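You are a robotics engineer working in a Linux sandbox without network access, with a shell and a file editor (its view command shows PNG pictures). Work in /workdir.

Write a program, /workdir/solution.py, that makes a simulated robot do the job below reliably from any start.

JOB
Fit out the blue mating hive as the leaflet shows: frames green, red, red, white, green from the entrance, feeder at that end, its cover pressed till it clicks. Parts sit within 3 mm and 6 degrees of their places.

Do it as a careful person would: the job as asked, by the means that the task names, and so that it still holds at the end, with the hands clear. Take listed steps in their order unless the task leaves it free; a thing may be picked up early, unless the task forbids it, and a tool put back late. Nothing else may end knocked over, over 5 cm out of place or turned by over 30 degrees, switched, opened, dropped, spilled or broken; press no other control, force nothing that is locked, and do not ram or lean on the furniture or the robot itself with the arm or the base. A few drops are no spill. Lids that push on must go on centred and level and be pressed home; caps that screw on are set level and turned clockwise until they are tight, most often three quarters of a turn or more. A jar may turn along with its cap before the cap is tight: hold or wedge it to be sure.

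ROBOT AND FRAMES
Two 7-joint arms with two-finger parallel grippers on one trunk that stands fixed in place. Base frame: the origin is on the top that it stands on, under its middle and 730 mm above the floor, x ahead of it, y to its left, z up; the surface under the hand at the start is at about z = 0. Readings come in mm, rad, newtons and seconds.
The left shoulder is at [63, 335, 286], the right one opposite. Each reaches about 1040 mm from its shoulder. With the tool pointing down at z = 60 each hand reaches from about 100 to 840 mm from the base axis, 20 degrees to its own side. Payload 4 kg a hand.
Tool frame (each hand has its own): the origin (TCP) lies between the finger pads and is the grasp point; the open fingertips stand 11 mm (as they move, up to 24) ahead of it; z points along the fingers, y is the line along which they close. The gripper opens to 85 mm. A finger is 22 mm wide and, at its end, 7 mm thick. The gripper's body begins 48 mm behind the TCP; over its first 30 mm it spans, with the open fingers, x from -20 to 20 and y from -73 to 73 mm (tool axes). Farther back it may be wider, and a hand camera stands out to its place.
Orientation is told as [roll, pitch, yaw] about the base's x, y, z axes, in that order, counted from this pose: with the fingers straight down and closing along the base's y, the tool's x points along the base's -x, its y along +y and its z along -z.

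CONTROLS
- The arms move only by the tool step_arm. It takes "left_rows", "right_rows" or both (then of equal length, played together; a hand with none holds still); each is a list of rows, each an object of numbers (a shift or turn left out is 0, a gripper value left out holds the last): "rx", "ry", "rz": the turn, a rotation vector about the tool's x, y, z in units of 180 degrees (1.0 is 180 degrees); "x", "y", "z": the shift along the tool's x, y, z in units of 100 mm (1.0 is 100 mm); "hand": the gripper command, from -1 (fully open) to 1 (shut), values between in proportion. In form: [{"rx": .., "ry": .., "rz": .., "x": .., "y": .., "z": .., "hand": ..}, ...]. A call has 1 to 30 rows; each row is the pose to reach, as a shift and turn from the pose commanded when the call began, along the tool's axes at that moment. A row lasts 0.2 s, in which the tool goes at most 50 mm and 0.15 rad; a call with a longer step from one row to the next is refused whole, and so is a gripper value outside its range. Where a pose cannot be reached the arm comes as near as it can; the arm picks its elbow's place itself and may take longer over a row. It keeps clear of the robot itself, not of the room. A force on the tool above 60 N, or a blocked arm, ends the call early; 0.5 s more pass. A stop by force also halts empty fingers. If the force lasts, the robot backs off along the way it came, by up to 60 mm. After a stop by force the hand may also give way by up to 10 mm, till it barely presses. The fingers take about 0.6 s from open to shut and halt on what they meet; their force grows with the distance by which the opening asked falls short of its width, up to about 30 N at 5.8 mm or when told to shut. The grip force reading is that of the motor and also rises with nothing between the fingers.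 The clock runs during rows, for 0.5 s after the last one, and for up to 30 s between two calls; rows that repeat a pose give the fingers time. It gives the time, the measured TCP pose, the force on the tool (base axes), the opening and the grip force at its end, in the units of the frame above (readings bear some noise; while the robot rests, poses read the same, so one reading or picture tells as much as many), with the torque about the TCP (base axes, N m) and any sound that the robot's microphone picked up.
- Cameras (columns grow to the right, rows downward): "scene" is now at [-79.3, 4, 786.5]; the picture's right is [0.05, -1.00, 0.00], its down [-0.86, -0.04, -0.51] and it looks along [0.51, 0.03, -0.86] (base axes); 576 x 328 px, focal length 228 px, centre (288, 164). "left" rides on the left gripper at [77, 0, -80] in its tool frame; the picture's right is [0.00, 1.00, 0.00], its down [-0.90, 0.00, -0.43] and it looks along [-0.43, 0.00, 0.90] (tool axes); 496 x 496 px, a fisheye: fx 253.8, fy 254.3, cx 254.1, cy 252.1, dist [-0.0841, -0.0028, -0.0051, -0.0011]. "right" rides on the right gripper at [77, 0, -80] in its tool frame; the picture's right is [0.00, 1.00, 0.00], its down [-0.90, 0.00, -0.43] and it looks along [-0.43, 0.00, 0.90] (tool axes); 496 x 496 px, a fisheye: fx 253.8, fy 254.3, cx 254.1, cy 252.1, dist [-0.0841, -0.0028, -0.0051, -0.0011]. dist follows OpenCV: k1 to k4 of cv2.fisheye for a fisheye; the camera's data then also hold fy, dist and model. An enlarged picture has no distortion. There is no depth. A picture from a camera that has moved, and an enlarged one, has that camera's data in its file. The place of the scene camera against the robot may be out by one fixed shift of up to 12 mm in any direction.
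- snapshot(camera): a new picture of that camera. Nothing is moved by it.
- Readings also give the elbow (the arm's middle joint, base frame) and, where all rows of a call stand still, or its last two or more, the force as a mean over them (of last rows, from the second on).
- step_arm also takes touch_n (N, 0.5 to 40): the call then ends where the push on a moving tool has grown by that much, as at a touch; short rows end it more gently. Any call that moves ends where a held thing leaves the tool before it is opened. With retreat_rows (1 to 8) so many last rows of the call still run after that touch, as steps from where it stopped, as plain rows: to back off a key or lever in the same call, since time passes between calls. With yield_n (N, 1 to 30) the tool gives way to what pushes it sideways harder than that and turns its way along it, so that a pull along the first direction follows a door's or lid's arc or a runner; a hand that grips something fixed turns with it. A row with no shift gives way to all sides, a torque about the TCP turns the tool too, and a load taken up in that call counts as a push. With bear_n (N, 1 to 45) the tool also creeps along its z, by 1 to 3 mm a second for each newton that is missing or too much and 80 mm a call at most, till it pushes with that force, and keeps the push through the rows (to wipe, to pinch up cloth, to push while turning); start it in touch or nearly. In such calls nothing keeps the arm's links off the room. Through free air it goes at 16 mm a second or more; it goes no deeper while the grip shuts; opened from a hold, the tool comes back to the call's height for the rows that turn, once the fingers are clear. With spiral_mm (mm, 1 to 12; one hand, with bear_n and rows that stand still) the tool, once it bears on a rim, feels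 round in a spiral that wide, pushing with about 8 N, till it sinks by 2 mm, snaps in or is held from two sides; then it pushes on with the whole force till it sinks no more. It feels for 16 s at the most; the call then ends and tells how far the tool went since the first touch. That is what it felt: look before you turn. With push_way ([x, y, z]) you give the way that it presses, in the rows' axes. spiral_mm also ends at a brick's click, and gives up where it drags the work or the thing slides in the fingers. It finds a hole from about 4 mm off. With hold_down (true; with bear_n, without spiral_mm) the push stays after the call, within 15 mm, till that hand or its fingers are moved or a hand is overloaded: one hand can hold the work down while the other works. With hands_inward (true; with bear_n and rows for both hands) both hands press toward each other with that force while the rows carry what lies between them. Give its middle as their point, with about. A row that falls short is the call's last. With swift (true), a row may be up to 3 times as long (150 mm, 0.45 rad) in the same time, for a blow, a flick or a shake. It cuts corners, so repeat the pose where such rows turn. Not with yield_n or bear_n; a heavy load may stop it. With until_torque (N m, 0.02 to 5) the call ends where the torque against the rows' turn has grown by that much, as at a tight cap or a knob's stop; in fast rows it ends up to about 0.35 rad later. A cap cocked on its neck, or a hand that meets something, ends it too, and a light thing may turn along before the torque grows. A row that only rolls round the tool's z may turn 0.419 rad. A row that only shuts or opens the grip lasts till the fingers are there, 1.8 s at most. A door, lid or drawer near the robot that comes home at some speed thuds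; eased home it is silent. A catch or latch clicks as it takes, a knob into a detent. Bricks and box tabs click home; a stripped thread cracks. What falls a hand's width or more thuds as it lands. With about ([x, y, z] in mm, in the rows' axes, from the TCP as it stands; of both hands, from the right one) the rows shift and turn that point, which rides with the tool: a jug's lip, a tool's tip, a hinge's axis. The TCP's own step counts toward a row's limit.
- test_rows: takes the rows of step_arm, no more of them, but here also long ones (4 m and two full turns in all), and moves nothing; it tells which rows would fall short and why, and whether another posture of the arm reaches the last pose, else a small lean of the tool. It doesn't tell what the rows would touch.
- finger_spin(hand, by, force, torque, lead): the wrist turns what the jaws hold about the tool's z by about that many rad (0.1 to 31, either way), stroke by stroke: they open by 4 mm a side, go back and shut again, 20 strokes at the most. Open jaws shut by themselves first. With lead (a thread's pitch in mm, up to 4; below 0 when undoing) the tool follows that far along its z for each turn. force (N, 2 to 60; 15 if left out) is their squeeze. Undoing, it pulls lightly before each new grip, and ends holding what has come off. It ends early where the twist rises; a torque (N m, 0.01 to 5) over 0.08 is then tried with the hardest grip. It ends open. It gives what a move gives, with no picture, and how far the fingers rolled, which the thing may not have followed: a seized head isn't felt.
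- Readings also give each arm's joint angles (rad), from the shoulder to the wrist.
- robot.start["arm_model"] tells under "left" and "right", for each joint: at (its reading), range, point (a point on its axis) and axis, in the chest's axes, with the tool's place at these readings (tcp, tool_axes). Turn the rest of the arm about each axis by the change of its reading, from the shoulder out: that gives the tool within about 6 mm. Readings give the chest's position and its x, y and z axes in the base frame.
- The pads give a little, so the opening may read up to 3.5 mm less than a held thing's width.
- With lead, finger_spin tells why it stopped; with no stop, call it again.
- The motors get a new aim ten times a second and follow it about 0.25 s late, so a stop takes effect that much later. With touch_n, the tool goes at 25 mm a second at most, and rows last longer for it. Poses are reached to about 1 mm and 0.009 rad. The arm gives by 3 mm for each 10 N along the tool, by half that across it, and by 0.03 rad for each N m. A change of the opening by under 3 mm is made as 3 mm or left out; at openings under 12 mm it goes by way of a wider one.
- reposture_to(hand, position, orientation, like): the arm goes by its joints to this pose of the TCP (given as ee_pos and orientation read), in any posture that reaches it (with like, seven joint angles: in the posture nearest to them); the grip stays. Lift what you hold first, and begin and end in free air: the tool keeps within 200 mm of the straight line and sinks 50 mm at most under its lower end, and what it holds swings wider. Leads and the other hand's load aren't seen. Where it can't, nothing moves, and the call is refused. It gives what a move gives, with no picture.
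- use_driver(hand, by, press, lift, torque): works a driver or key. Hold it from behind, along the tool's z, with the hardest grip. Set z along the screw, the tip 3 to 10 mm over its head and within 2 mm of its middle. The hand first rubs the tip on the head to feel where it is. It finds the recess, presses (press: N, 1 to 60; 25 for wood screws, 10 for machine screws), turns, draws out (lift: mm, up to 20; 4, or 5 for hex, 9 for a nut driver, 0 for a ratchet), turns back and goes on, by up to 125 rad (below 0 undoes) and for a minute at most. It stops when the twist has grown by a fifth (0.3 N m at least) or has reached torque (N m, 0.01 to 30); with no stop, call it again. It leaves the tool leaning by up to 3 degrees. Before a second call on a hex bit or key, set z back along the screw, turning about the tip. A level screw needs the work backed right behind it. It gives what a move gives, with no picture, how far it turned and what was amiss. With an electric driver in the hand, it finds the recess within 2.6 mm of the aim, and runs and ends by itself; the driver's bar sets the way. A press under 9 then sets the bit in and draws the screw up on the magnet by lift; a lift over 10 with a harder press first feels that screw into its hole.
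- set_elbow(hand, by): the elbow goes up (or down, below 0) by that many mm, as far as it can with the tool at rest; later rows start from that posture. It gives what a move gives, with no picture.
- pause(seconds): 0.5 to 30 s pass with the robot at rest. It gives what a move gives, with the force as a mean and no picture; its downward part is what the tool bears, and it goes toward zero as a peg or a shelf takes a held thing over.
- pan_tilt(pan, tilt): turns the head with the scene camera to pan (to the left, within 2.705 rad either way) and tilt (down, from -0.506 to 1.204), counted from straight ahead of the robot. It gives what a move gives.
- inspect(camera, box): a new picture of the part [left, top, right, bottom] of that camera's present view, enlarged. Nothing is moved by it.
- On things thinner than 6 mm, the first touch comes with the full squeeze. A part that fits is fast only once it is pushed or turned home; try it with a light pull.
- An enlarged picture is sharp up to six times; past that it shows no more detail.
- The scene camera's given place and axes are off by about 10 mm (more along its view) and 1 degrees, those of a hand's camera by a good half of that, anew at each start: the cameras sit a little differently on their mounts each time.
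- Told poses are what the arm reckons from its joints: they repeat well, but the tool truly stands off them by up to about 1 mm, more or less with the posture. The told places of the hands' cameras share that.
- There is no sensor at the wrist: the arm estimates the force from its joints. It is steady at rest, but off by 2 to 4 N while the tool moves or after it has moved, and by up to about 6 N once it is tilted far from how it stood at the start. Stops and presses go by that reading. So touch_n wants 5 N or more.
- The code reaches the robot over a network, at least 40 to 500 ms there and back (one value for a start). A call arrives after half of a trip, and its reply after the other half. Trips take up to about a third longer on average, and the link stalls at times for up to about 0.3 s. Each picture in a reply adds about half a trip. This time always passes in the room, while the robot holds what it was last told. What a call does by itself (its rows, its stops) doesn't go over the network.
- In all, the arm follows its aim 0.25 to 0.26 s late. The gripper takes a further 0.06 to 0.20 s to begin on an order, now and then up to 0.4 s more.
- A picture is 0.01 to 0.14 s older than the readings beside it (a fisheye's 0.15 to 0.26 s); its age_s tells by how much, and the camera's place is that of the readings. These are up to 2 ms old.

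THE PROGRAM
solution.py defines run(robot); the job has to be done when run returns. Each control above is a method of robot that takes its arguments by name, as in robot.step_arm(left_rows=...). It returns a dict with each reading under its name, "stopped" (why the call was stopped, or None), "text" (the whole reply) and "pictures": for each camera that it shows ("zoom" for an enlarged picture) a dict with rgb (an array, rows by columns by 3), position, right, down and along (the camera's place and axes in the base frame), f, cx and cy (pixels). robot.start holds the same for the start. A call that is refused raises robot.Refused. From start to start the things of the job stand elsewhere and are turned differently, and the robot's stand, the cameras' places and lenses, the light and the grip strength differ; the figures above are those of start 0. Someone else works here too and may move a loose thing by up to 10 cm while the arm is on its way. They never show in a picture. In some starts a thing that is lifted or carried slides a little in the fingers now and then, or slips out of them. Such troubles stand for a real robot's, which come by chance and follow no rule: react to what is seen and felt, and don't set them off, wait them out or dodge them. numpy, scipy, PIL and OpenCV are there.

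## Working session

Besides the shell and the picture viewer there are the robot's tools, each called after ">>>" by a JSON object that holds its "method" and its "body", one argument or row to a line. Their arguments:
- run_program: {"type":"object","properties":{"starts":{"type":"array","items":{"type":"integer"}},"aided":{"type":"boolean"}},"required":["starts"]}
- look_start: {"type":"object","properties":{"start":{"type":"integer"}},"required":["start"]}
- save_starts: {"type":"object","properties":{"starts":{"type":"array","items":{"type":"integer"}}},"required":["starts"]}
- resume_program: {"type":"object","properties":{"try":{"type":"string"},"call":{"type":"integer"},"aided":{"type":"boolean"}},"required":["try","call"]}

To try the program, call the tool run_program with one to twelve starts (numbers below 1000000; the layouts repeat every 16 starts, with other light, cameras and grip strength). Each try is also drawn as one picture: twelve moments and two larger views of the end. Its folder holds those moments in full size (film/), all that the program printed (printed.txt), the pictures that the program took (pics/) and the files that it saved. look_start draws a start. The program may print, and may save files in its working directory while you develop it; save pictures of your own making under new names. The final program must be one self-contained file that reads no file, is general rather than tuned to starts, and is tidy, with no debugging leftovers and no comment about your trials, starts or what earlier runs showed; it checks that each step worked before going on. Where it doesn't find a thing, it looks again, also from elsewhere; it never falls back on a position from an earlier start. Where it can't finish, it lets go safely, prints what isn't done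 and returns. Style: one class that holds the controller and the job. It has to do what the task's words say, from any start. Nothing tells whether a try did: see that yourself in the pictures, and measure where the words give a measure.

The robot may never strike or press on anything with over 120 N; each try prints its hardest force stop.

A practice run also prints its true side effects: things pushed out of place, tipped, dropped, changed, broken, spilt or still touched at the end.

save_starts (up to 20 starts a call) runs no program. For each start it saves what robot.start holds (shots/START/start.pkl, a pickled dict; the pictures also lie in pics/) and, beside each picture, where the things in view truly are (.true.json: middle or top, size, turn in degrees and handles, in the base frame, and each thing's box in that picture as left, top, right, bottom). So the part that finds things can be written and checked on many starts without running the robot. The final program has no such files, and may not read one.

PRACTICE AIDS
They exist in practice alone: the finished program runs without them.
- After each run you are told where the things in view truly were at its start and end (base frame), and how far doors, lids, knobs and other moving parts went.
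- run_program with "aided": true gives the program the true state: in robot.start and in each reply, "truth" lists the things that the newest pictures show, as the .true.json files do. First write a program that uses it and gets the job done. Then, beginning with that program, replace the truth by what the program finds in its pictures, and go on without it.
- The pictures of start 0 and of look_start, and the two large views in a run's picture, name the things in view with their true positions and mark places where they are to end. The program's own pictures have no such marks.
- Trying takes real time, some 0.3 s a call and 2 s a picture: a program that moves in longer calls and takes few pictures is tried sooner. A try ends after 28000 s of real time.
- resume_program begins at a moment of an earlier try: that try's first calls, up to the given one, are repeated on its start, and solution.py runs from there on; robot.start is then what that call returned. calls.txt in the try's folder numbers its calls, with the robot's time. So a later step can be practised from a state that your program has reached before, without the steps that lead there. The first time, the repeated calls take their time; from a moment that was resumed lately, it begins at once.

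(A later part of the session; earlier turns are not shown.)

```bash
cd /workdir; cat dev/e1.py; cat dev/geo.py; cat dev/meas.py
```

```text
def lean(Q,d): return Rot.from_rotvec(np.radians(d)*np.cross([0,0,-1],B)).as_matrix()@Q
def run(robot):
    c=Ctl(robot)
    c.move('left',[300,400,380])
    rep(c,'right',[480,-230,380],down(-45))
    rep(c,'right',[600,-230,300],down(-135))
    HA,HB=30.1,-40.15
    def pp(name,h,src,dst,Q,w,carry,Qd=None,up=110,ropen=None,press=None):
        Qd=Q if Qd is None else Qd
        print('==',name)
        c.move(h,c.cmd[h][0],Q)
        pre=src+Z*up
        if name in('gate','cage'): pre=src+Z*(45 if name=='gate' else 70)
        c.move(h,np.r_[(pre-B*40)[:2],max(c.cmd[h][0][2],pre[2])] if name not in('gate','cage','feeder') else W(340,ab(src)[1],200),Q,hand=1-2*(w+14)/85)
        c.move(h,pre,Q)
        zoom_at(c,h,src-Z*24,80,name+'_pre')
        c.move(h,src,Q,step=20); exact(c,h,src,Q)
        grip(c,h,0)
        c.move(h,pre,Q,step=15)
        p,Qm=c.meas(h); zoom_at(c,h,p+Qm[:,2]*30,75,name+'_held')
        if name in('gate','cage','feeder'): c.move(h,W(345,ab(src)[1]+(10 if name=='gate' else 0),carry if name!='gate' else 180),Q)
        c.move(h,np.r_[c.cmd[h][0][:2],carry],Q) if name!='gate' else None
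        c.move(h,np.r_[dst[:2],carry],Qd)
        hov=dst+Z*{'gate':46,'crown':14,'cage':56,'feeder':12,'guard':24,'cover':10,'roof':50}.get(name,22)
        c.move(h,hov,Qd,step=20); exact(c,h,hov,Qd)
        p,Qm=c.meas(h); zoom_at(c,h,p+Qm[:,2]*40,110,name+'_hov')
        if name=='gate': zoom_at(c,h,W(HA,HB+102,62),45,name+'_hov2')
        cur=c.cmd[h]
        r=c.move(h,cur[0]+dst-hov-Z*4,cur[1],step=4,touch_n=6)
        print('   seat dz',c.meas(h)[0]-dst,r['stopped'],[l for l in r['text'].split('\n') if 'sound' in l.lower()])
        c.last=robot.pause(seconds=0.5); print('   after',c.meas(h)[0]-dst,c.last[h+'_wrist_force'])
        if press:
            c.last=robot.step_arm(**{h+'_rows':[{}]*15},bear_n=press); print(c.last['text'][-700:]); print('   after',c.meas(h)[0]-dst,c.last[h+'_wrist_force']); c.cmd[h]=c.meas(h)
        grip(c,h,w+(ropen or 10))
        print('   open',c.meas(h)[0]-dst)
        c.move(h,c.cmd[h][0]+Z*70,step=20)
        zoom_at(c,h,W(HA,HB,140) if name!='gate' else dst-Z*40,130,name+'_done')
        c.move(h,np.r_[c.cmd[h][0][:2],max(c.cmd[h][0][2],230)])
    Q=lean(down(-135),16)
    tip=lambda P,Q:P-Q[:,2]*24
    Qs=Rot.from_rotvec(np.radians(-1.3)*A).as_matrix()@Q
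    Qs=Q; Q=Rot.from_rotvec(np.radians(1.3)*A).as_matrix()@Qs
    pp('gate','right',tip(W(395.25,102.6+30+1.65,12+73-.7),Qs),tip(W(HA,HB+100.1+30,22+73),Q),Qs,14,190,Q)
    for i,(b,y) in enumerate(((-65,70),(-100,35),(40,0),(5,-35),(-30,-70))):
        Q=down(-45 if i%2 else 135)
        Q=down(135)
        pp(f'frame{i}','right',tip(W(240.05,b-.05,107),Q),tip(W(HA,HB+y,125),Q),Q,16,260,ropen=6 if abs(y)>60 else 10)
    c.move('right',W(340,-30,280),down(-179))
    rep(c,'left',W(-165,-50,280),down(135))
    Q=down(135)
    pp('crown','left',tip(W(-164.75,-64.1,22),Q),tip(W(HA,HB-14,137+10),Q),Q,12,230)
    c.move('left',W(-160,110,280),down(-179))
    Q=lean(down(-135),4)
    pp('cage','right',tip(W(395.25,19.8,67),Q),tip(W(HA,HB-52.5,146),Q),Q,22,230)
    Q=down(-135)
    pp('feeder','right',tip(W(395,-90.2,29),Q),tip(W(HA,HB+47,144+7),Q),Q,18,215)
    c.move('right',W(340,-30,280))
    pp('guard','left',tip(W(-109.7,115,19),Q),tip(W(HA,HB+47,147+7),Q),Q,28,230)
    pp('cover','left',tip(W(-204.6,115.1,19.5),Q),tip(W(HA,HB+47,176+4.5),Q),Q,24,230,press=40)
    c.move('left',W(-160,50,280))
    pp('roof','left',tip(W(-365,-40.2,98),Q),tip(W(HA,HB,122+86),Q),Q,20,320)
def ab(P): P=np.array(P)-O; return np.array([P@A,P@B,P[2]])
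import numpy as np, cv2
from scipy.spatial.transform import Rotation as Rot
EYE=np.eye(3)
class Shape:
    def __init__(s):
        s.rows=[]; s.boxes=[]; s.rods=[]; s.key=np.zeros(3)
    def k(s,*v):
        s.key=np.array(v,float); return s
    def line(s,a,b,n1,n2,n=12,r=0,crease=1):
        a,b,n1,n2=map(lambda v:np.array(v,float),(a,b,n1,n2)); n1/=np.linalg.norm(n1); n2/=np.linalg.norm(n2)
        for t in (np.arange(n)+.5)/n: s.rows.append(np.r_[a+t*(b-a),(b-a)/np.linalg.norm(b-a),n1,n2,r,crease,s.key])
        return s
    def box(s,x,y,z,r=0.0,edges=None,step=4.0,n=None,solid=True):
        """edges: list like 'x++' : runs along x, at +y, +z"""
        lo=np.array([min(x),min(y),min(z)],float); hi=np.array([max(x),max(y),max(z)],float)
        if solid: s.boxes.append((lo,hi,r))
        for k,ax in enumerate('xyz'):
            i,j=[m for m in range(3) if m!=k]
            for si in (-1,1):
                for sj in (-1,1):
                    name=ax+'-+'[si>0]+'-+'[sj>0]
                    if edges is not None and name not in edges: continue
                    m=n or 12
                    for t in (np.arange(m)+.5)/m:
                        c=np.zeros(3); c[k]=lo[k]+r+.5+t*(hi[k]-lo[k]-2*r-1)
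                        c[i]=(hi[i]-r if si>0 else lo[i]+r); c[j]=(hi[j]-r if sj>0 else lo[j]+r)
                        s.rows.append(np.r_[c,EYE[k],si*EYE[i],sj*EYE[j],r,1,s.key])
        return s
    def ring(s,rad,z,up=1,out=1,at=(0,0),n=36,r=0.0,crease=1):
        for a in np.arange(n)*2*np.pi/n:
            e=np.array([np.cos(a),np.sin(a),0])
            s.rows.append(np.r_[np.r_[at,z]+e*(rad-out*r)-EYE[2]*up*r,-e[1],e[0],0,out*e,EYE[2]*up,r,crease,s.key])
        return s
    def rod(s,rad,z,at=(0,0),n=6,solid=True,bore=0):
        if solid: s.rods.append((np.array(at,float),rad,min(z),max(z),bore))
        for t in (np.arange(n)+.5)/n:
            for sx in(-1,1):
                for sy in(-1,1):
                    s.rows.append(np.r_[at,z[0]+t*(z[1]-z[0]),EYE[2],sx*EYE[0],sy*EYE[1],rad,0,s.key])
        return s
    def outline(s,eye):
        m=np.array(s.rows); c,t,n1,n2,r,cr=m[:,:3],m[:,3:6],m[:,6:9],m[:,9:12],m[:,12],m[:,13]
        v=eye-c; v/=np.linalg.norm(v,axis=1)[:,None]
        f1,f2=(n1*v).sum(1),(n2*v).sum(1)
        mid=(n1+n2)/2**.5
        side=np.cross(t,v); side/=np.linalg.norm(side,axis=1)[:,None]+1e-9
        side*=np.where((side*mid).sum(1)<0,-1,1)[:,None]
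        crease=(f1>0)&(f2>0)
        n=np.where(crease[:,None],mid,side)
        P=c+n*r[:,None]
        ok=((f1>0)|(f2>0))&(~crease|(cr>0))
        return P,t,n,ok,crease
    def hides(s,P,eye):
        d=eye-P; hit=np.zeros(len(P),bool); d=np.where(abs(d)<1e-9,1e-9,d)
        for lo,hi,r in s.boxes:
            e=0.05+0.3*r
            a,b=(lo+e-P)/d,(hi-e-P)/d
            t0,t1=np.minimum(a,b).max(1),np.maximum(a,b).min(1)
            hit|=(t0<t1)&(t1>0)&(t0<1)
        for at,rad,z0,z1,bore in s.rods:
            a,b=(z0+.3-P[:,2])/d[:,2],(z1-.3-P[:,2])/d[:,2]
            t0,t1=np.maximum(np.minimum(a,b),0),np.minimum(np.maximum(a,b),1)
            q=P[:,:2]-at; dd=d[:,:2]
            tc=np.clip(-(q*dd).sum(1)/(dd*dd).sum(1),t0,t1)
            rr=lambda t:np.linalg.norm(q+dd*t[:,None],axis=1)
            hit|=(t0<t1)&(rr(tc)<rad-.3)&(np.maximum(rr(t0),rr(t1))>bore+.1)
        return hit
exec(open('/workdir/dev/tri.py').read().split("if __name__")[0])
exec(open('/workdir/dev/geo.py').read())
from PIL import ImageDraw
RB=np.stack([A,B,Z],1)
MOUNT_R=np.array([[0,1,0],[-.9026,0,-.4305],[-.4305,0,.9026]]).T; MOUNT_R=Rot.from_matrix(MOUNT_R).as_matrix(); MOUNT_P=np.array([77,0,-79.7])
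MODE=1
def cam(pic,c):
    t,Q=pic['tool']
    if 'M' not in pic: pic['M']=Rot.from_matrix(np.stack([pic['right'],pic['down'],pic['along']],1)).as_matrix()
    if MODE>=1: Q=pic['M']@MOUNT_R.T
    if MODE==2: t=pic['position']-Q@MOUNT_P
    return t+Q@(MOUNT_P+c[:3]),Q@Rot.from_rotvec(np.radians(c[3:6])).as_matrix()@MOUNT_R
def proj(pic,cm,P):
    X=(P-cm[0])@cm[1]; return X[:,:2]/X[:,2:]*pic['f']+[pic['cx'],pic['cy']]
def fingermask(pic):
    if 'fm' not in pic:
        im=pic['rgb'].astype(float); m=((im.max(2)<75)&(im.max(2)-im.min(2)<16)).astype(np.uint8)
        m=cv2.morphologyEx(m,cv2.MORPH_OPEN,np.ones((9,9)))
        n,l=cv2.connectedComponents(m); keep=set(l[-1])|set(l[250:,0])|set(l[250:,-1]); keep.discard(0)
        pic['fm']=cv2.dilate(np.isin(l,list(keep)).astype(np.uint8),np.ones((25,25)))>0
    return pic['fm']
def pose_of(a,b,z,yaw,rx=0,ry=0): return W(a,b,z),RB@Rot.from_euler('xyz',[rx,ry,yaw],degrees=True).as_matrix()
def pts(pic,cm,shape,pose):
    eye=(cm[0]-pose[0])@pose[1]; P,t,n,ok,cr=shape.outline(eye)
    return P,t,n,ok,cr,eye
def match(pic,cm,shape,pose,R,others=()):
    P,t,n,ok,cr,eye=pts(pic,cm,shape,pose)
    ok=ok&~shape.hides(P+n*.15,eye)
    Pw=P@pose[1].T+pose[0]
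    for sh,po in others:
        if sh is not shape: ok&=~sh.hides((Pw-po[0])@po[1],(cm[0]-po[0])@po[1])
    u=proj(pic,cm,Pw); tu=proj(pic,cm,Pw+t@pose[1].T*.1)-u; tu/=np.linalg.norm(tu,axis=1)[:,None]+1e-12
    nu=np.stack([-tu[:,1],tu[:,0]],1)
    ok&=(u>6).all(1)&(u<489).all(1)
    ui=np.clip(u,0,495).astype(int); ok&=~fingermask(pic)[ui[:,1],ui[:,0]]
    idx=np.nonzero(ok)[0]
    if len(idx)==0: return idx,u[idx],nu[idx],u[idx],np.zeros(0,bool)
    if 'fl' not in pic: pic['fl']=cv2.GaussianBlur(np.sqrt(pic['rgb'].astype(np.float32)+10),(0,0),0.6)
    s=np.arange(-R-1,R+1.01,.5); prof=0
    for k in(-1.5,0,1.5):
        g=(u[idx,None]+nu[idx,None]*s[None,:,None]+tu[idx,None]*k).astype(np.float32)-PIX
        prof=prof+cv2.remap(pic['fl'],g[...,0],g[...,1],cv2.INTER_CUBIC,borderMode=cv2.BORDER_REPLICATE)/3
    G=np.linalg.norm(prof[:,2:]-prof[:,:-2],axis=2); s=s[1:-1]
    key=np.array(shape.rows)[idx,14:17]*(~cr[idx])[:,None]
    sg=np.sign(((proj(pic,cm,Pw+n@pose[1].T*.1)-u)*nu).sum(1))[idx]
    L=(np.log(prof)*2*key[:,None]).sum(2); L=np.pad(L,((0,0),(3,3)),'edge'); K=(L[:,:-8]-L[:,8:])*sg[:,None]
    gate=np.where(abs(key).sum(1)[:,None]>0,np.clip((K-.08)/.15,0,1),1)
    pk=(G[:,1:-1]>=G[:,:-2])&(G[:,1:-1]>G[:,2:])
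    sc=np.where(pk,np.minimum(G[:,1:-1],1.2)*gate[:,1:-1]*np.exp(-(s[1:-1]/R)**2),0); j=sc.argmax(1)+1; i=np.arange(len(j))
    good=(G[i,j]>0.22)&(sc.max(1)>0.02)
    off=s[j]+.25*(G[i,j-1]-G[i,j+1])/np.minimum(G[i,j-1]-2*G[i,j]+G[i,j+1],-1e-6)
    return idx,u[idx],nu[idx],u[idx]+nu[idx]*off[:,None],good
PIX=np.float32(0.5)
def fit(par,free,scene,pics,Rs=(6,4,3,2,2),show=True):
    """scene(par)-> {name:(shape,pose)}; pics: list of (pic, [names])"""
    for R in Rs:
        sc=scene(par); M=[]
        for pic,names in pics:
            cm=cam(pic,camp(par,pic))
            for nm in names:
                idx,u,nu,e,good=match(pic,cm,*sc[nm],R,sc.values()); M.append((pic,nm,idx[good],nu[good],e[good]))
        x0=np.array([par[k] for k in free],float)
        def res(x,split=False):
            p=dict(par); p.update(zip(free,x)); sc=scene(p); r=[]
            for pic,nm,idx,nu,e in M:
                cm=cam(pic,camp(p,pic)); sh,po=sc[nm]; P=pts(pic,cm,sh,po)[0][idx]
                r.append(((proj(pic,cm,P@po[1].T+po[0])-e)*nu).sum(1))
            return r if split else np.concatenate(r+[(x-x0)*.05])
        x=x0.copy()
        r=res(x); J=np.stack([(res(x+np.eye(len(x))[i]*.02)-r)/.02 for i in range(len(x))],1); d=np.zeros(len(x))
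        for _ in range(20):
            rr=r+J@d; w=1/(1+(rr/(0.2*R))**2); d=-np.linalg.solve(J.T@(J*w[:,None]),J.T@(w*r))
        x+=d; par.update(zip(free,x))
    if show:
        cov=np.linalg.inv(J.T@(J*w[:,None]))
        print(', '.join(f'{k}={par[k]:.2f}({.4*cov[i,i]**.5:.2f})' for i,k in enumerate(free)))
        print('med res',[ (nm,len(r),round(float(np.median(abs(r))),2)) for (pic,nm,*_),r in zip(M,res(x,True)) if len(r)])
    return par
def camp(par,pic):
    h=pic['hand'][0]; c=np.array([par.get(h+k,0.) for k in('cx','cy','cz','rx','ry','rz')]); return c
def draw(par,scene,pics,out='/tmp/m.png',cols=3,k=1.3):
    sc=scene(par); ims=[]
    for pic,names in pics:
        im=Image.fromarray(pic['rgb']).resize((int(496*k),)*2,Image.BICUBIC); D=ImageDraw.Draw(im); cm=cam(pic,camp(par,pic))
        for nm in names:
            idx,u,nu,e,good=match(pic,cm,*sc[nm],3,sc.values())
            for a,b,g in zip(u*k,e*k,good):
                col=(0,255,0) if g and np.linalg.norm(a-b)<k else (255,0,255)
                D.ellipse([a[0]-1.2,a[1]-1.2,a[0]+.8,a[1]+.8],fill=col)
        ims.append(im)
    w=ims[0].size[0]; Wd=Image.new('RGB',(w*cols,w*((len(ims)+cols-1)//cols)))
    for i,im in enumerate(ims): Wd.paste(im,((i%cols)*w,(i//cols)*w))
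    Wd.save(out)

def tri(par,obs):
    """obs: list of (picname,(u,v)) -> point in board axes"""
    S=np.zeros((3,3)); b=np.zeros(3); L=[]
    for n,uv in obs:
        pic=load(n); cm=cam(pic,camp(par,pic)); d=cm[1]@np.array([(uv[0]-pic['cx'])/pic['f'],(uv[1]-pic['cy'])/pic['f'],1]); d/=np.linalg.norm(d)
        Pm=np.eye(3)-np.outer(d,d); S+=Pm; b+=Pm@cm[0]
    return ab(np.linalg.solve(S,b))
def onplane(par,n,uv,axis,val):
    pic=load(n); cm=cam(pic,camp(par,pic)); d=RB.T@cm[1]@np.array([(uv[0]-pic['cx'])/pic['f'],(uv[1]-pic['cy'])/pic['f'],1]); o=ab(cm[0])
    return o+d*(val-o[axis])/d[axis]
BLUE=(-1,0,1); WOOD=(1,0,-1); RED=(1,-1,0); GREEN=(-.5,1,-.5); YELLOW=(0,1,-1); WHITE=(0,0,1); ANY=(0,0,0)
```

```bash
cd /workdir; cat dev/m3.py dev/m6.py dev/m7.py dev/tri.py dev/mont.py; ls runs/008_start0 runs/008_start0/film; cat shots/0/pics/000_scene.true.json | head -120
```

```text
exec(open('/workdir/dev/meas.py').read())
def hive(p):
    s=Shape(); X,Y,H,t=p['X'],p['Y'],p['H'],p['t']
    for sg,c in((-1,'-'),(1,'+')):
        s.k(*BLUE).box((sg*X,sg*(X-t)),(-Y,Y),(p['Lz'],H),.0,['y'+c+'+'],n=24)
        s.box((-X,X),(sg*Y,sg*(Y-t)),(p['Lz'],H),.0,['x'+c+'+'],n=20)
        s.k(*WOOD).box((sg*(X-1),sg*p['RX']),(-p['RY'],p['RY']),(p['Rz0'],p['Rz1']),1.5,['y'+c+'+','y'+c+'-','x++','x-+'],n=10)
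    s.box((-p['LX'],p['LX']),(-Y,p['LY']),(0,p['Lz']),1.5,['x++','y++','y-+'],n=20)
    s.k(*BLUE).box((-X,X),(-Y,Y),(p['Lz'],H),.0,['z++','z+-','z-+','z--'],solid=False)
    s.rows=[np.r_[r[:13],0,r[14:]] for r in s.rows]
    return s
scene=lambda p:{'hive':(hive(p),pose_of(p['ha'],p['hb'],12,p['hyaw']))}
if __name__=='__main__':
 for MODE in (0,1,2):
    par=pickle.load(open('/tmp/par_r0.pkl','rb')); par.update(lcx=0,lcy=0,lcz=0,lrx=0.8,lry=0,lrz=-.5)
    pr=[(load(n+'0'),['hive']) for n in 'Ra Rb Rc Rd Re Rf Rg Rh Ri Rj Rk'.split()]+[(load(n+'_hive'),['hive']) for n in 'ghijlm']
    pl=[(load(n+'0'),['hive']) for n in 'La Lb Lc Ld Le Lf Lg'.split()]
    fr=['r'+k for k in('cx','cy','cz','rx','ry','rz')]; fl=['l'+k for k in('cx','cy','cz','rx','ry','rz')]
    print('MODE',MODE)
    fit(par,fr+['ha','hb','hyaw','X','Y','LY','RY','Rz0'],scene,pr,(6,4,3,2,2,2))
    fit(par,fl,scene,pl,(14,10,8,6,4,3,2,2))
    fit(par,fl+['ha','hb','hyaw','X','Y'],scene,pl,(3,2,2))
    fit(par,fr+fl+['ha','hb','hyaw','X','Y'],scene,pl+pr,(3,2,2))
    pickle.dump(par,open(f'/tmp/par_{MODE}.pkl','wb'))
exec(open('/workdir/dev/meas.py').read())
par=pickle.load(open('/tmp/par_1.pkl','rb'))
def cham(s,r,z,c,n=36):
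    """top edge of a cylinder with chamfer c"""
    for a in np.arange(n)*2*np.pi/n:
        e=np.array([np.cos(a),np.sin(a),0]); t=[-e[1],e[0],0]; m=(e+EYE[2])/2**.5
        s.rows.append(np.r_[e*r+[0,0,z-c],t,e,m,0,0,s.key]); s.rows.append(np.r_[e*(r-c)+[0,0,z],t,m,EYE[2],0,1,s.key])
def gate(p):
    s=Shape().k(*YELLOW); s.box((-p['gw'],p['gw']),(0,p['gt']),(0,90),0); s.box((-p['kw'],p['kw']),(1,p['kl']),(p['k0'],p['k1']),1.5,[a+b+c for a in 'xyz' for b in '+-' for c in '+-' if not(a=='x' and b=='-') and not(a=='z' and c=='-')])
    s.boxes.append((np.array([-30,-9,0.]),np.array([30,-.5,28.]),0)); return s
def cage(p):
    s=Shape().k(1,-.5,-.5); s.rod(p['cr'],(64-p['ch'],64-p['cc'])); cham(s,p['cr'],64,p['cc']); s.ring(p['cr'],64-p['ch'],-1); return s
def feeder(p):
    s=Shape().k(*ANY); s.rod(p['fr'],(p['f0'],38),bore=p['fi']); s.ring(p['fr'],38,n=48); s.ring(p['fi'],38,1,-1,n=48); s.ring(p['fr'],p['f0'],-1,n=48); s.ring(p['dr'],p['dz'],n=16); s.ring(p['mr'],p['mz'],n=16); return s
def guard(p):
    s=Shape().k(*BLUE); s.rod(p['ur'],(0,25-p['uc'])); cham(s,p['ur'],25,p['uc']); s.ring(p['ur'],0,-1); return s
def cover(p):
    s=Shape().k(*GREEN); s.rod(p['vr'],(p['v0'],p['v1']),n=1); s.ring(p['vr'],p['v1'],n=48); s.ring(p['vr'],p['v0'],-1,n=48); s.k(*ANY).rod(p['nr'],(p['v1'],19-p['nc']),n=3); cham(s,p['nr'],19,p['nc']); return s
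def crown(p):
    s=Shape().k(*WOOD); s.box((-p['wx'],p['wx']),(-p['wy'],p['wy']),(0,p['wt']),0,[a+b+c for a in 'xy' for b in '+-' for c in '+-'])
    s.k(*ANY).ring(p['h1r'],p['wt'],1,-1,(0,p['h1y']),n=24).ring(p['h2r'],p['wt'],1,-1,(0,p['h2y']),n=16)
    s.k(*RED).box((-p['hx'],p['hx']),(p['hy']-p['hw'],p['hy']+p['hw']),(p['wt'],25),1.5,['x++','x-+','y++','y-+','z++','z+-','z-+','z--']); return s
def roof(p):
    s=Shape().k(*ANY); s.box((-p['ox'],p['ox']),(-p['oy'],p['oy']),(p['oz']-1,p['oz']),0,['x++','x-+','y++','y-+']); s.box((-p['ix'],p['ix']),(-p['iy'],p['iy']),(0,p['oz']-1),0,['x+-','x--','y+-','y--','z++','z+-','z-+','z--'])
    s.k(*RED).box((-p['ow'],p['ow']),(-p['ol'],p['ol']),(p['oz'],104),2,['x++','x-+','y++','y-+','z++','z+-','z-+','z--']); return s
par.update(gw=25,gt=3.5,kw=7,kl=29,k0=70,k1=87,ga=395.3,gb=105,gy=0,grx=0,gz=11.5,
 cr=11,ch=14,cc=1.5,ca=395.2,cb=19.8,cz=14.7,
 fr=40,fi=37,f0=6,dr=6,dz=25,mr=8.5,mz=23,fa=395.3,fb=-90.5,fz=16,
 ur=14,uc=1,ua=-109.6,ub=115,vr=41,v0=4,v1=7,nr=12,nc=1.5,va=-205,vb=115,
 wx=72,wy=94.5,wt=6,h1r=12,h1y=47,h2r=7.5,h2y=-53,hx=45,hy=-14,hw=6,wa=-164.5,wb=-50.5,wyaw=0,
 ox=86,oy=108.5,oz=84,ix=85,iy=107.5,ow=10,ol=60,oa=-364.5,ob=-40,oyaw=0)
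jobs=[('gate',lambda p:{'s':(gate(p),pose_of(p['ga'],p['gb'],p['gz'],p['gy'],p['grx']))},'Rm1 Rn1','gw gt kw kl k0 k1 ga gb gy grx gz'),
('cage',lambda p:{'s':(cage(p),pose_of(p['ca'],p['cb'],p['cz'],0))},'Rm0 Rn0','cr ch cc ca cb cz'),
('feeder',lambda p:{'s':(feeder(p),pose_of(p['fa'],p['fb'],p['fz'],0))},'Rm2 Rn2','fr fi f0 dr dz mr mz fa fb fz'),
('guard',lambda p:{'s':(guard(p),pose_of(p['ua'],p['ub'],12,0))},'Ll0 Lm1 p_guard q_guard','ur uc ua ub'),
('cover',lambda p:{'s':(cover(p),pose_of(p['va'],p['vb'],12,0))},'Ll1 Lm2 p_cover q_cover','vr v0 v1 nr nc va vb'),
('crown',lambda p:{'s':(crown(p),pose_of(p['wa'],p['wb'],12,p['wyaw']))},'Lm0 n_crown o_crown','wx wy wt h1r h1y h2r h2y hx hy hw wa wb wyaw'),
('roof',lambda p:{'s':(roof(p),pose_of(p['oa'],p['ob'],12,p['oyaw']))},'Ln0 Lo0 r_roof s_roof','ox oy oz ix iy ow ol oa ob oyaw')]
outs=[]
for nm,scene,pn,fr in jobs:
    pics=[(load(n),['s']) for n in pn.split()]
    if nm=='gate': pics+=[(load(n+'_gate'),['s']) for n in 'abc']
    if nm=='cage': pics+=[(load(n+'_cage'),['s']) for n in 'ab']
    if nm=='feeder': pics+=[(load(n+'_feeder'),['s']) for n in 'ab']
    print(nm); fit(par,fr.split(),scene,pics,(10,8,6,4,3,3,2)); draw(par,scene,pics[:2],f'/tmp/o_{nm}.png',2,1); outs.append(f'/tmp/o_{nm}.png')
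import sys; sys.path.insert(0,'dev'); from mont import mont; mont(outs,2,'/tmp/m.png')
exec(open('/workdir/dev/meas.py').read())
par=pickle.load(open('/tmp/par_1.pkl','rb'))
def guides(p):
    s=Shape().k(*WOOD)
    for sg in(-1,1):
        s.box((sg*p['g0'],sg*p['g1']),(99.5,p['gy']),(10,p['gz']),1,['y++','y-+','x++','x-+','z++','z-+','z'+'-+'[sg>0]+'-'],n=8)
        s.box((sg*p['l0'],sg*p['g0']),(p['ly'],p['gy']),(10,p['gz']),1,['y'+'+-'[sg>0]+'+','x++','x-+','z'+'+-'[sg>0]+'+','z'+'+-'[sg>0]+'-'],n=8)
    s.box((-77,77),(-99.5,p['LY']),(0,10),1.5,['x++','y++','y-+'],n=20)
    s.k(*BLUE).box((-77,77),(-99.5,99.5),(10,133),0,['x++','x+-'])
    return s
par.update(g0=25.7,g1=32,gy=108.5,gz=50,l0=19,ly=105,LY=130.3)
scene=lambda p:{'s':(guides(p),pose_of(p['ha'],p['hb'],12,p['hyaw']))}
pics=[(load(n),['s']) for n in 'Lh0 La1 Lb1 Rc1 Rd1 l_hive'.split()]
fit(par,'g0 g1 gy gz l0 ly LY'.split(),scene,pics,(6,4,3,3,2)); draw(par,scene,pics[:4],'/tmp/o1.png',4,1)
def sp(p):
    s=Shape().k(*WOOD)
    for sg in(-1,1):
        for y in(-52.5,-17.5,17.5,52.5):
            s.box((sg*p['s0'],sg*73),(y-p['sw'],y+p['sw']),(p['sz0'],p['sz1']),p['sr'],['x++','x-+','y'+'-+'[sg>0]+'+','y'+'+-'[sg>0]+'-','z'+'+-'[sg>0]+'+','z'+'+-'[sg>0]+'-'],n=3)
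        s.box((-73,73),(sg*p['e0'],sg*95.5),(p['ez0'],p['ez1']),0,['x'+'-+'[sg>0]+'+','x'+'+-'[sg>0]+'+','x'+'+-'[sg>0]+'-'])
        s.boxes+=[(np.array([min(sg*73,sg*77),-99.5,0]),np.array([max(sg*73,sg*77),99.5,132.]),0),(np.array([-77,min(sg*95.5,sg*99.5),0]),np.array([77,max(sg*95.5,sg*99.5),132.]),0)]
    return s
par.update(s0=65,sw=7.5,sz0=115,sz1=125,sr=1,e0=87.5,ez0=115,ez1=125)
scene=lambda p:{'s':(sp(p),pose_of(p['ha'],p['hb'],12,p['hyaw']))}
pics=[(load(n),['s']) for n in 'Ra1 Ri0 Rj0 Rc0 Re1 Rk0 Ra0 Rb0 Rd0 La0'.split()]
fit(par,'s0 sw sz0 sz1 e0 ez0 ez1'.split(),scene,pics,(6,4,3,3,2)); draw(par,scene,pics[:4],'/tmp/o2.png',4,1)
def fr(p):
    s=Shape().k(*RED).box((-p['fx'],p['fx']),(-p['fy'],p['fy']),(p['fz0'],100),1)
    s.k(*ANY)
    for sg in(-1,1): s.box((sg*p['b0'],sg*p['b1']),(-p['by'],p['by']),(0,90),0.5,['z++','z-+','z+-','z--'])
    s.box((-p['b0'],p['b0']),(-p['cy'],p['cy']),(0,90),0,[])
    return s
par.update(fx=72,fy=9,fz0=90,b0=52,b1=57,by=8,cy=7,fa=240,fb=40,fa2=240,fb2=-100,fz=19)
scene=lambda p:{'s':(fr(p),pose_of(p['fa'],p['fb'],p['fz'],0)),'t':(fr(p),pose_of(p['fa2'],p['fb2'],p['fz'],0))}
pics=[(load(n),k) for n,k in (('Ro0','s'),('Rr0','t'),('Rp0','st'),('Ro1','s'),('Rq0','st'),('Rp1','s'),('Rq1','s'))]
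fit(par,'fx fy fz0 b0 b1 by fa fb fa2 fb2 fz'.split(),scene,pics,(5,4,3,3,2)); draw(par,scene,pics[:4],'/tmp/o3.png',4,1)
import sys; sys.path.insert(0,'dev'); from mont import mont; mont(['/tmp/o1.png','/tmp/o2.png','/tmp/o3.png'],1,'/tmp/m.png')
exec(open('/workdir/dev/base.py').read())
from scipy.optimize import least_squares
np.set_printoptions(precision=2,suppress=True,linewidth=170)
def load(n): 
    import glob
    return pickle.load(open(glob.glob(f'/workdir/runs/00[5-9]_start0/{n}.pkl')[0],'rb'))
def corrected(pic,c):
    """c: shift (cam axes, mm) and turn (cam axes, rad)"""
    M=Rot.from_matrix(np.stack([pic['right'],pic['down'],pic['along']],1)).as_matrix()
    q=dict(pic); q['position']=pic['position']+M@c[:3]; M=M@Rot.from_rotvec(c[3:6]).as_matrix()
    q['right'],q['down'],q['along']=M.T
    return q
def ray(pic,uv):
    d=pic['along']+pic['right']*(uv[0]-pic['cx'])/pic['f']+pic['down']*(uv[1]-pic['cy'])/pic['f']; return d/np.linalg.norm(d)
def ab(P): P=np.array(P)-O; return np.array([P@A,P@B,P[2]])
if __name__=='__main__':
    obs={'g_hive':{'++':(131,136),'+-':(428,134),'-+':(137,359)},
     'h_hive':{'-+':(131,205),'++':(392,205),'+-':(346,408),'--':(166,408),'L-':(159,92),'L+':(353,92)},
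     'i_hive':{'++':(114,178),'+-':(459,178),'--':(406,357),'-+':(148,357),'L+':(115,106)},
     'j_hive':{'--':(61,179),'-+':(407,177),'++':(367,359),'+-':(108,359),'L-':(399,107)},
     'l_hive':{'L-':(73,163),'L+':(458,163)},
     'm_hive':{'L-':(149,314),'++':(470,183)}}
    pics={k:load(k) for k in obs}
    names=['++','+-','-+','--','L-','L+']
    def res(x):
        r=[]
        for k,o in obs.items():
            p=corrected(pics[k],x[:6]*[1,1,1,.01,.01,.01])
            for n,uv in o.items():
                i=names.index(n); r+=list(project(p,W(*x[6+3*i:9+3*i]))[0]-uv)
        return np.array(r)
    x0=np.r_[np.zeros(6),107,60,145,107,-140,145,-47,60,145,-47,-140,145,-47,90,20,107,90,20]
    s=least_squares(res,x0,loss='soft_l1'); print(s.x[:6]); print(s.x[6:].reshape(-1,3)); print(s.fun)
    for k,p in pics.items(): print(k,p['f'],p['cx'],p['cy'])
import sys
from PIL import Image, ImageDraw
def mont(files,cols,out,size=None,rot=0,label=True):
    ims=[Image.open(f).convert('RGB') for f in files]
    if rot: ims=[i.rotate(rot) for i in ims]
    if size: ims=[i.resize((size,int(size*i.size[1]/i.size[0])),Image.LANCZOS) for i in ims]
    w=max(i.size[0] for i in ims); h=max(i.size[1] for i in ims)
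    rows=(len(ims)+cols-1)//cols
    W=Image.new('RGB',(w*cols,h*rows))
    for k,(i,f) in enumerate(zip(ims,files)):
        if label: ImageDraw.Draw(i).text((3,3),'/'.join(f.split('/')[-2:])[-34:],fill=(255,255,0))
        W.paste(i,((k%cols)*w,(k//cols)*h))
    W.save(out)
if __name__=='__main__':
    mont(sys.argv[3:],int(sys.argv[1]),'/tmp/m.png',int(sys.argv[2]) or None)
runs/008_start0:
cage_done.pkl
cage_done.png
cage_held.pkl
cage_held.png
cage_hov.pkl
cage_hov.png
cage_pre.pkl
cage_pre.png
calls.txt
cover_done.pkl
cover_done.png
cover_held.pkl
cover_held.png
cover_hov.pkl
cover_hov.png
cover_pre.pkl
cover_pre.png
crown_done.pkl
crown_done.png
crown_held.pkl
crown_held.png
crown_hov.pkl
crown_hov.png
crown_pre.pkl
crown_pre.png
feeder_done.pkl
feeder_done.png
feeder_held.pkl
feeder_held.png
feeder_hov.pkl
feeder_hov.png
feeder_pre.pkl
feeder_pre.png
film
film.png
frame0_done.pkl
frame0_done.png
frame0_held.pkl
frame0_held.png
frame0_hov.pkl
frame0_hov.png
frame0_pre.pkl
frame0_pre.png
frame1_done.pkl
frame1_done.png
frame1_held.pkl
frame1_held.png
frame1_hov.pkl
frame1_hov.png
frame1_pre.pkl
frame1_pre.png
frame2_done.pkl
frame2_done.png
frame2_held.pkl
frame2_held.png
frame2_hov.pkl
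frame2_hov.png
frame2_pre.pkl
frame2_pre.png
frame3_done.pkl
frame3_done.png
frame3_held.pkl
frame3_held.png
frame3_hov.pkl
frame3_hov.png
frame3_pre.pkl
frame3_pre.png
frame4_done.pkl
frame4_done.png
frame4_held.pkl
frame4_held.png
frame4_hov.pkl
frame4_hov.png
frame4_pre.pkl
frame4_pre.png
gate_done.pkl
gate_done.png
gate_held.pkl
gate_held.png
gate_hov.pkl
gate_hov.png
gate_hov2.pkl
gate_hov2.png
gate_pre.pkl
gate_pre.png
guard_done.pkl
guard_done.png
guard_held.pkl
guard_held.png
guard_hov.pkl
guard_hov.png
guard_pre.pkl
guard_pre.png
pics
printed.txt
roof_done.pkl
roof_done.png
roof_held.pkl
roof_held.png
roof_hov.pkl
roof_hov.png
roof_pre.pkl
roof_pre.png
solution.py

runs/008_start0/film:
00_0s.png
01_25s.png
02_44s.png
03_65s.png
04_90s.png
05_113s.png
06_134s.png
07_167s.png
08_210s.png
09_263s.png
10_311s.png
11_368s.png
{"time_s": 0.0, "things": [{"name": "entrance gate", "centre": [819.0, -234.0, 57.0], "size": [50.0, 29.0, 90.0], "yaw": 135.0, "tilt": 1, "foot_top_z": [11.0, 102.0], "box": [344, 73, 354, 90]}, {"name": "foundation frame", "centre": [580.0, -255.0, 69.0], "size": [144.0, 18.0, 100.0], "yaw": 135.0, "tilt": 0, "foot_top_z": [19.0, 119.0], "box": [347, 100, 373, 121]}, {"name": "brood frame", "centre": [654.0, -180.0, 69.0], "size": [144.0, 18.0, 100.0], "yaw": 135.0, "tilt": 0, "foot_top_z": [19.0, 119.0], "box": [327, 87, 353, 107]}, {"name": "brood frame", "centre": [555.0, -279.0, 69.0], "size": [144.0, 18.0, 100.0], "yaw": 135.0, "tilt": 0, "foot_top_z": [19.0, 119.0], "box": [354, 105, 379, 136]}, {"name": "honey store frame", "centre": [629.0, -205.0, 69.0], "size": [144.0, 18.0, 100.0], "yaw": 135.0, "tilt": 0, "foot_top_z": [19.0, 119.0], "box": [333, 92, 359, 112]}, {"name": "foundation frame", "centre": [605.0, -230.0, 69.0], "size":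 [144.0, 18.0, 100.0], "yaw": 135.0, "tilt": 0, "foot_top_z": [19.0, 119.0], "box": [340, 97, 362, 116]}, {"name": "crown board", "centre": [304.0, 42.0, 25.0], "size": [144.0, 189.0, 25.0], "yaw": 135.0, "tilt": 0, "foot_top_z": [12.0, 37.0], "box": [253, 153, 314, 209]}, {"name": "queen cage", "centre": [750.0, -304.0, 47.0], "size": [22.0, 22.0, 64.0], "yaw": 135.0, "tilt": 0, "foot_top_z": [15.0, 79.0]}, {"name": "syrup feeder", "centre": [672.0, -382.0, 35.0], "size": [80.0, 80.0, 38.0], "yaw": 135.0, "tilt": 0, "foot_top_z": [16.0, 54.0], "box": [374, 100, 392, 118]}, {"name": "bee guard", "centre": [460.0, 120.0, 25.0], "size": [28.0, 28.0, 25.0], "yaw": 135.0, "tilt": 0, "foot_top_z": [12.0, 37.0], "box": [263, 140, 270, 149]}, {"name": "hive roof", "centre": [170.0, 191.0, 64.0], "size": [172.0, 217.0, 104.0], "yaw": 135.0, "tilt": 0, "foot_top_z": [12.0, 116.0], "box": [194, 166, 277, 252]}, {"name": "feeder cover", "centre": [392.0, 187.0, 22.0], "size": [82.0, 82.0, 19.0], "yaw": 135.0, "tilt": 0, "foot_top_z": [12.0, 31.0], "box": [238, 150, 259, 167]}, {"name": "mating hive", "centre": [460.0, -78.0, 79.0], "size": [178.0, 230.0, 133.0], "yaw": 135.0, "tilt": 0, "foot_top_z": [12.0, 145.0], "box": [282, 105, 355, 176]}, {"name": "hive leaflet", "centre": [382.0, -475.0, 133.0], "size": [420.0, 193.0, 265.0], "yaw": 144.0, "tilt": 0, "foot_top_z": [0.0, 265.0], "box": [367, 94, 492, 220]}, {"name": "hive board", "centre": [456.0, -39.0, 60.0], "size": [920.0, 330.0, 119.0], "yaw": 135.0, "tilt": 0, "foot_top_z": [0.0, 119.0], "box": [187, 80, 401, 259]}]}
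```

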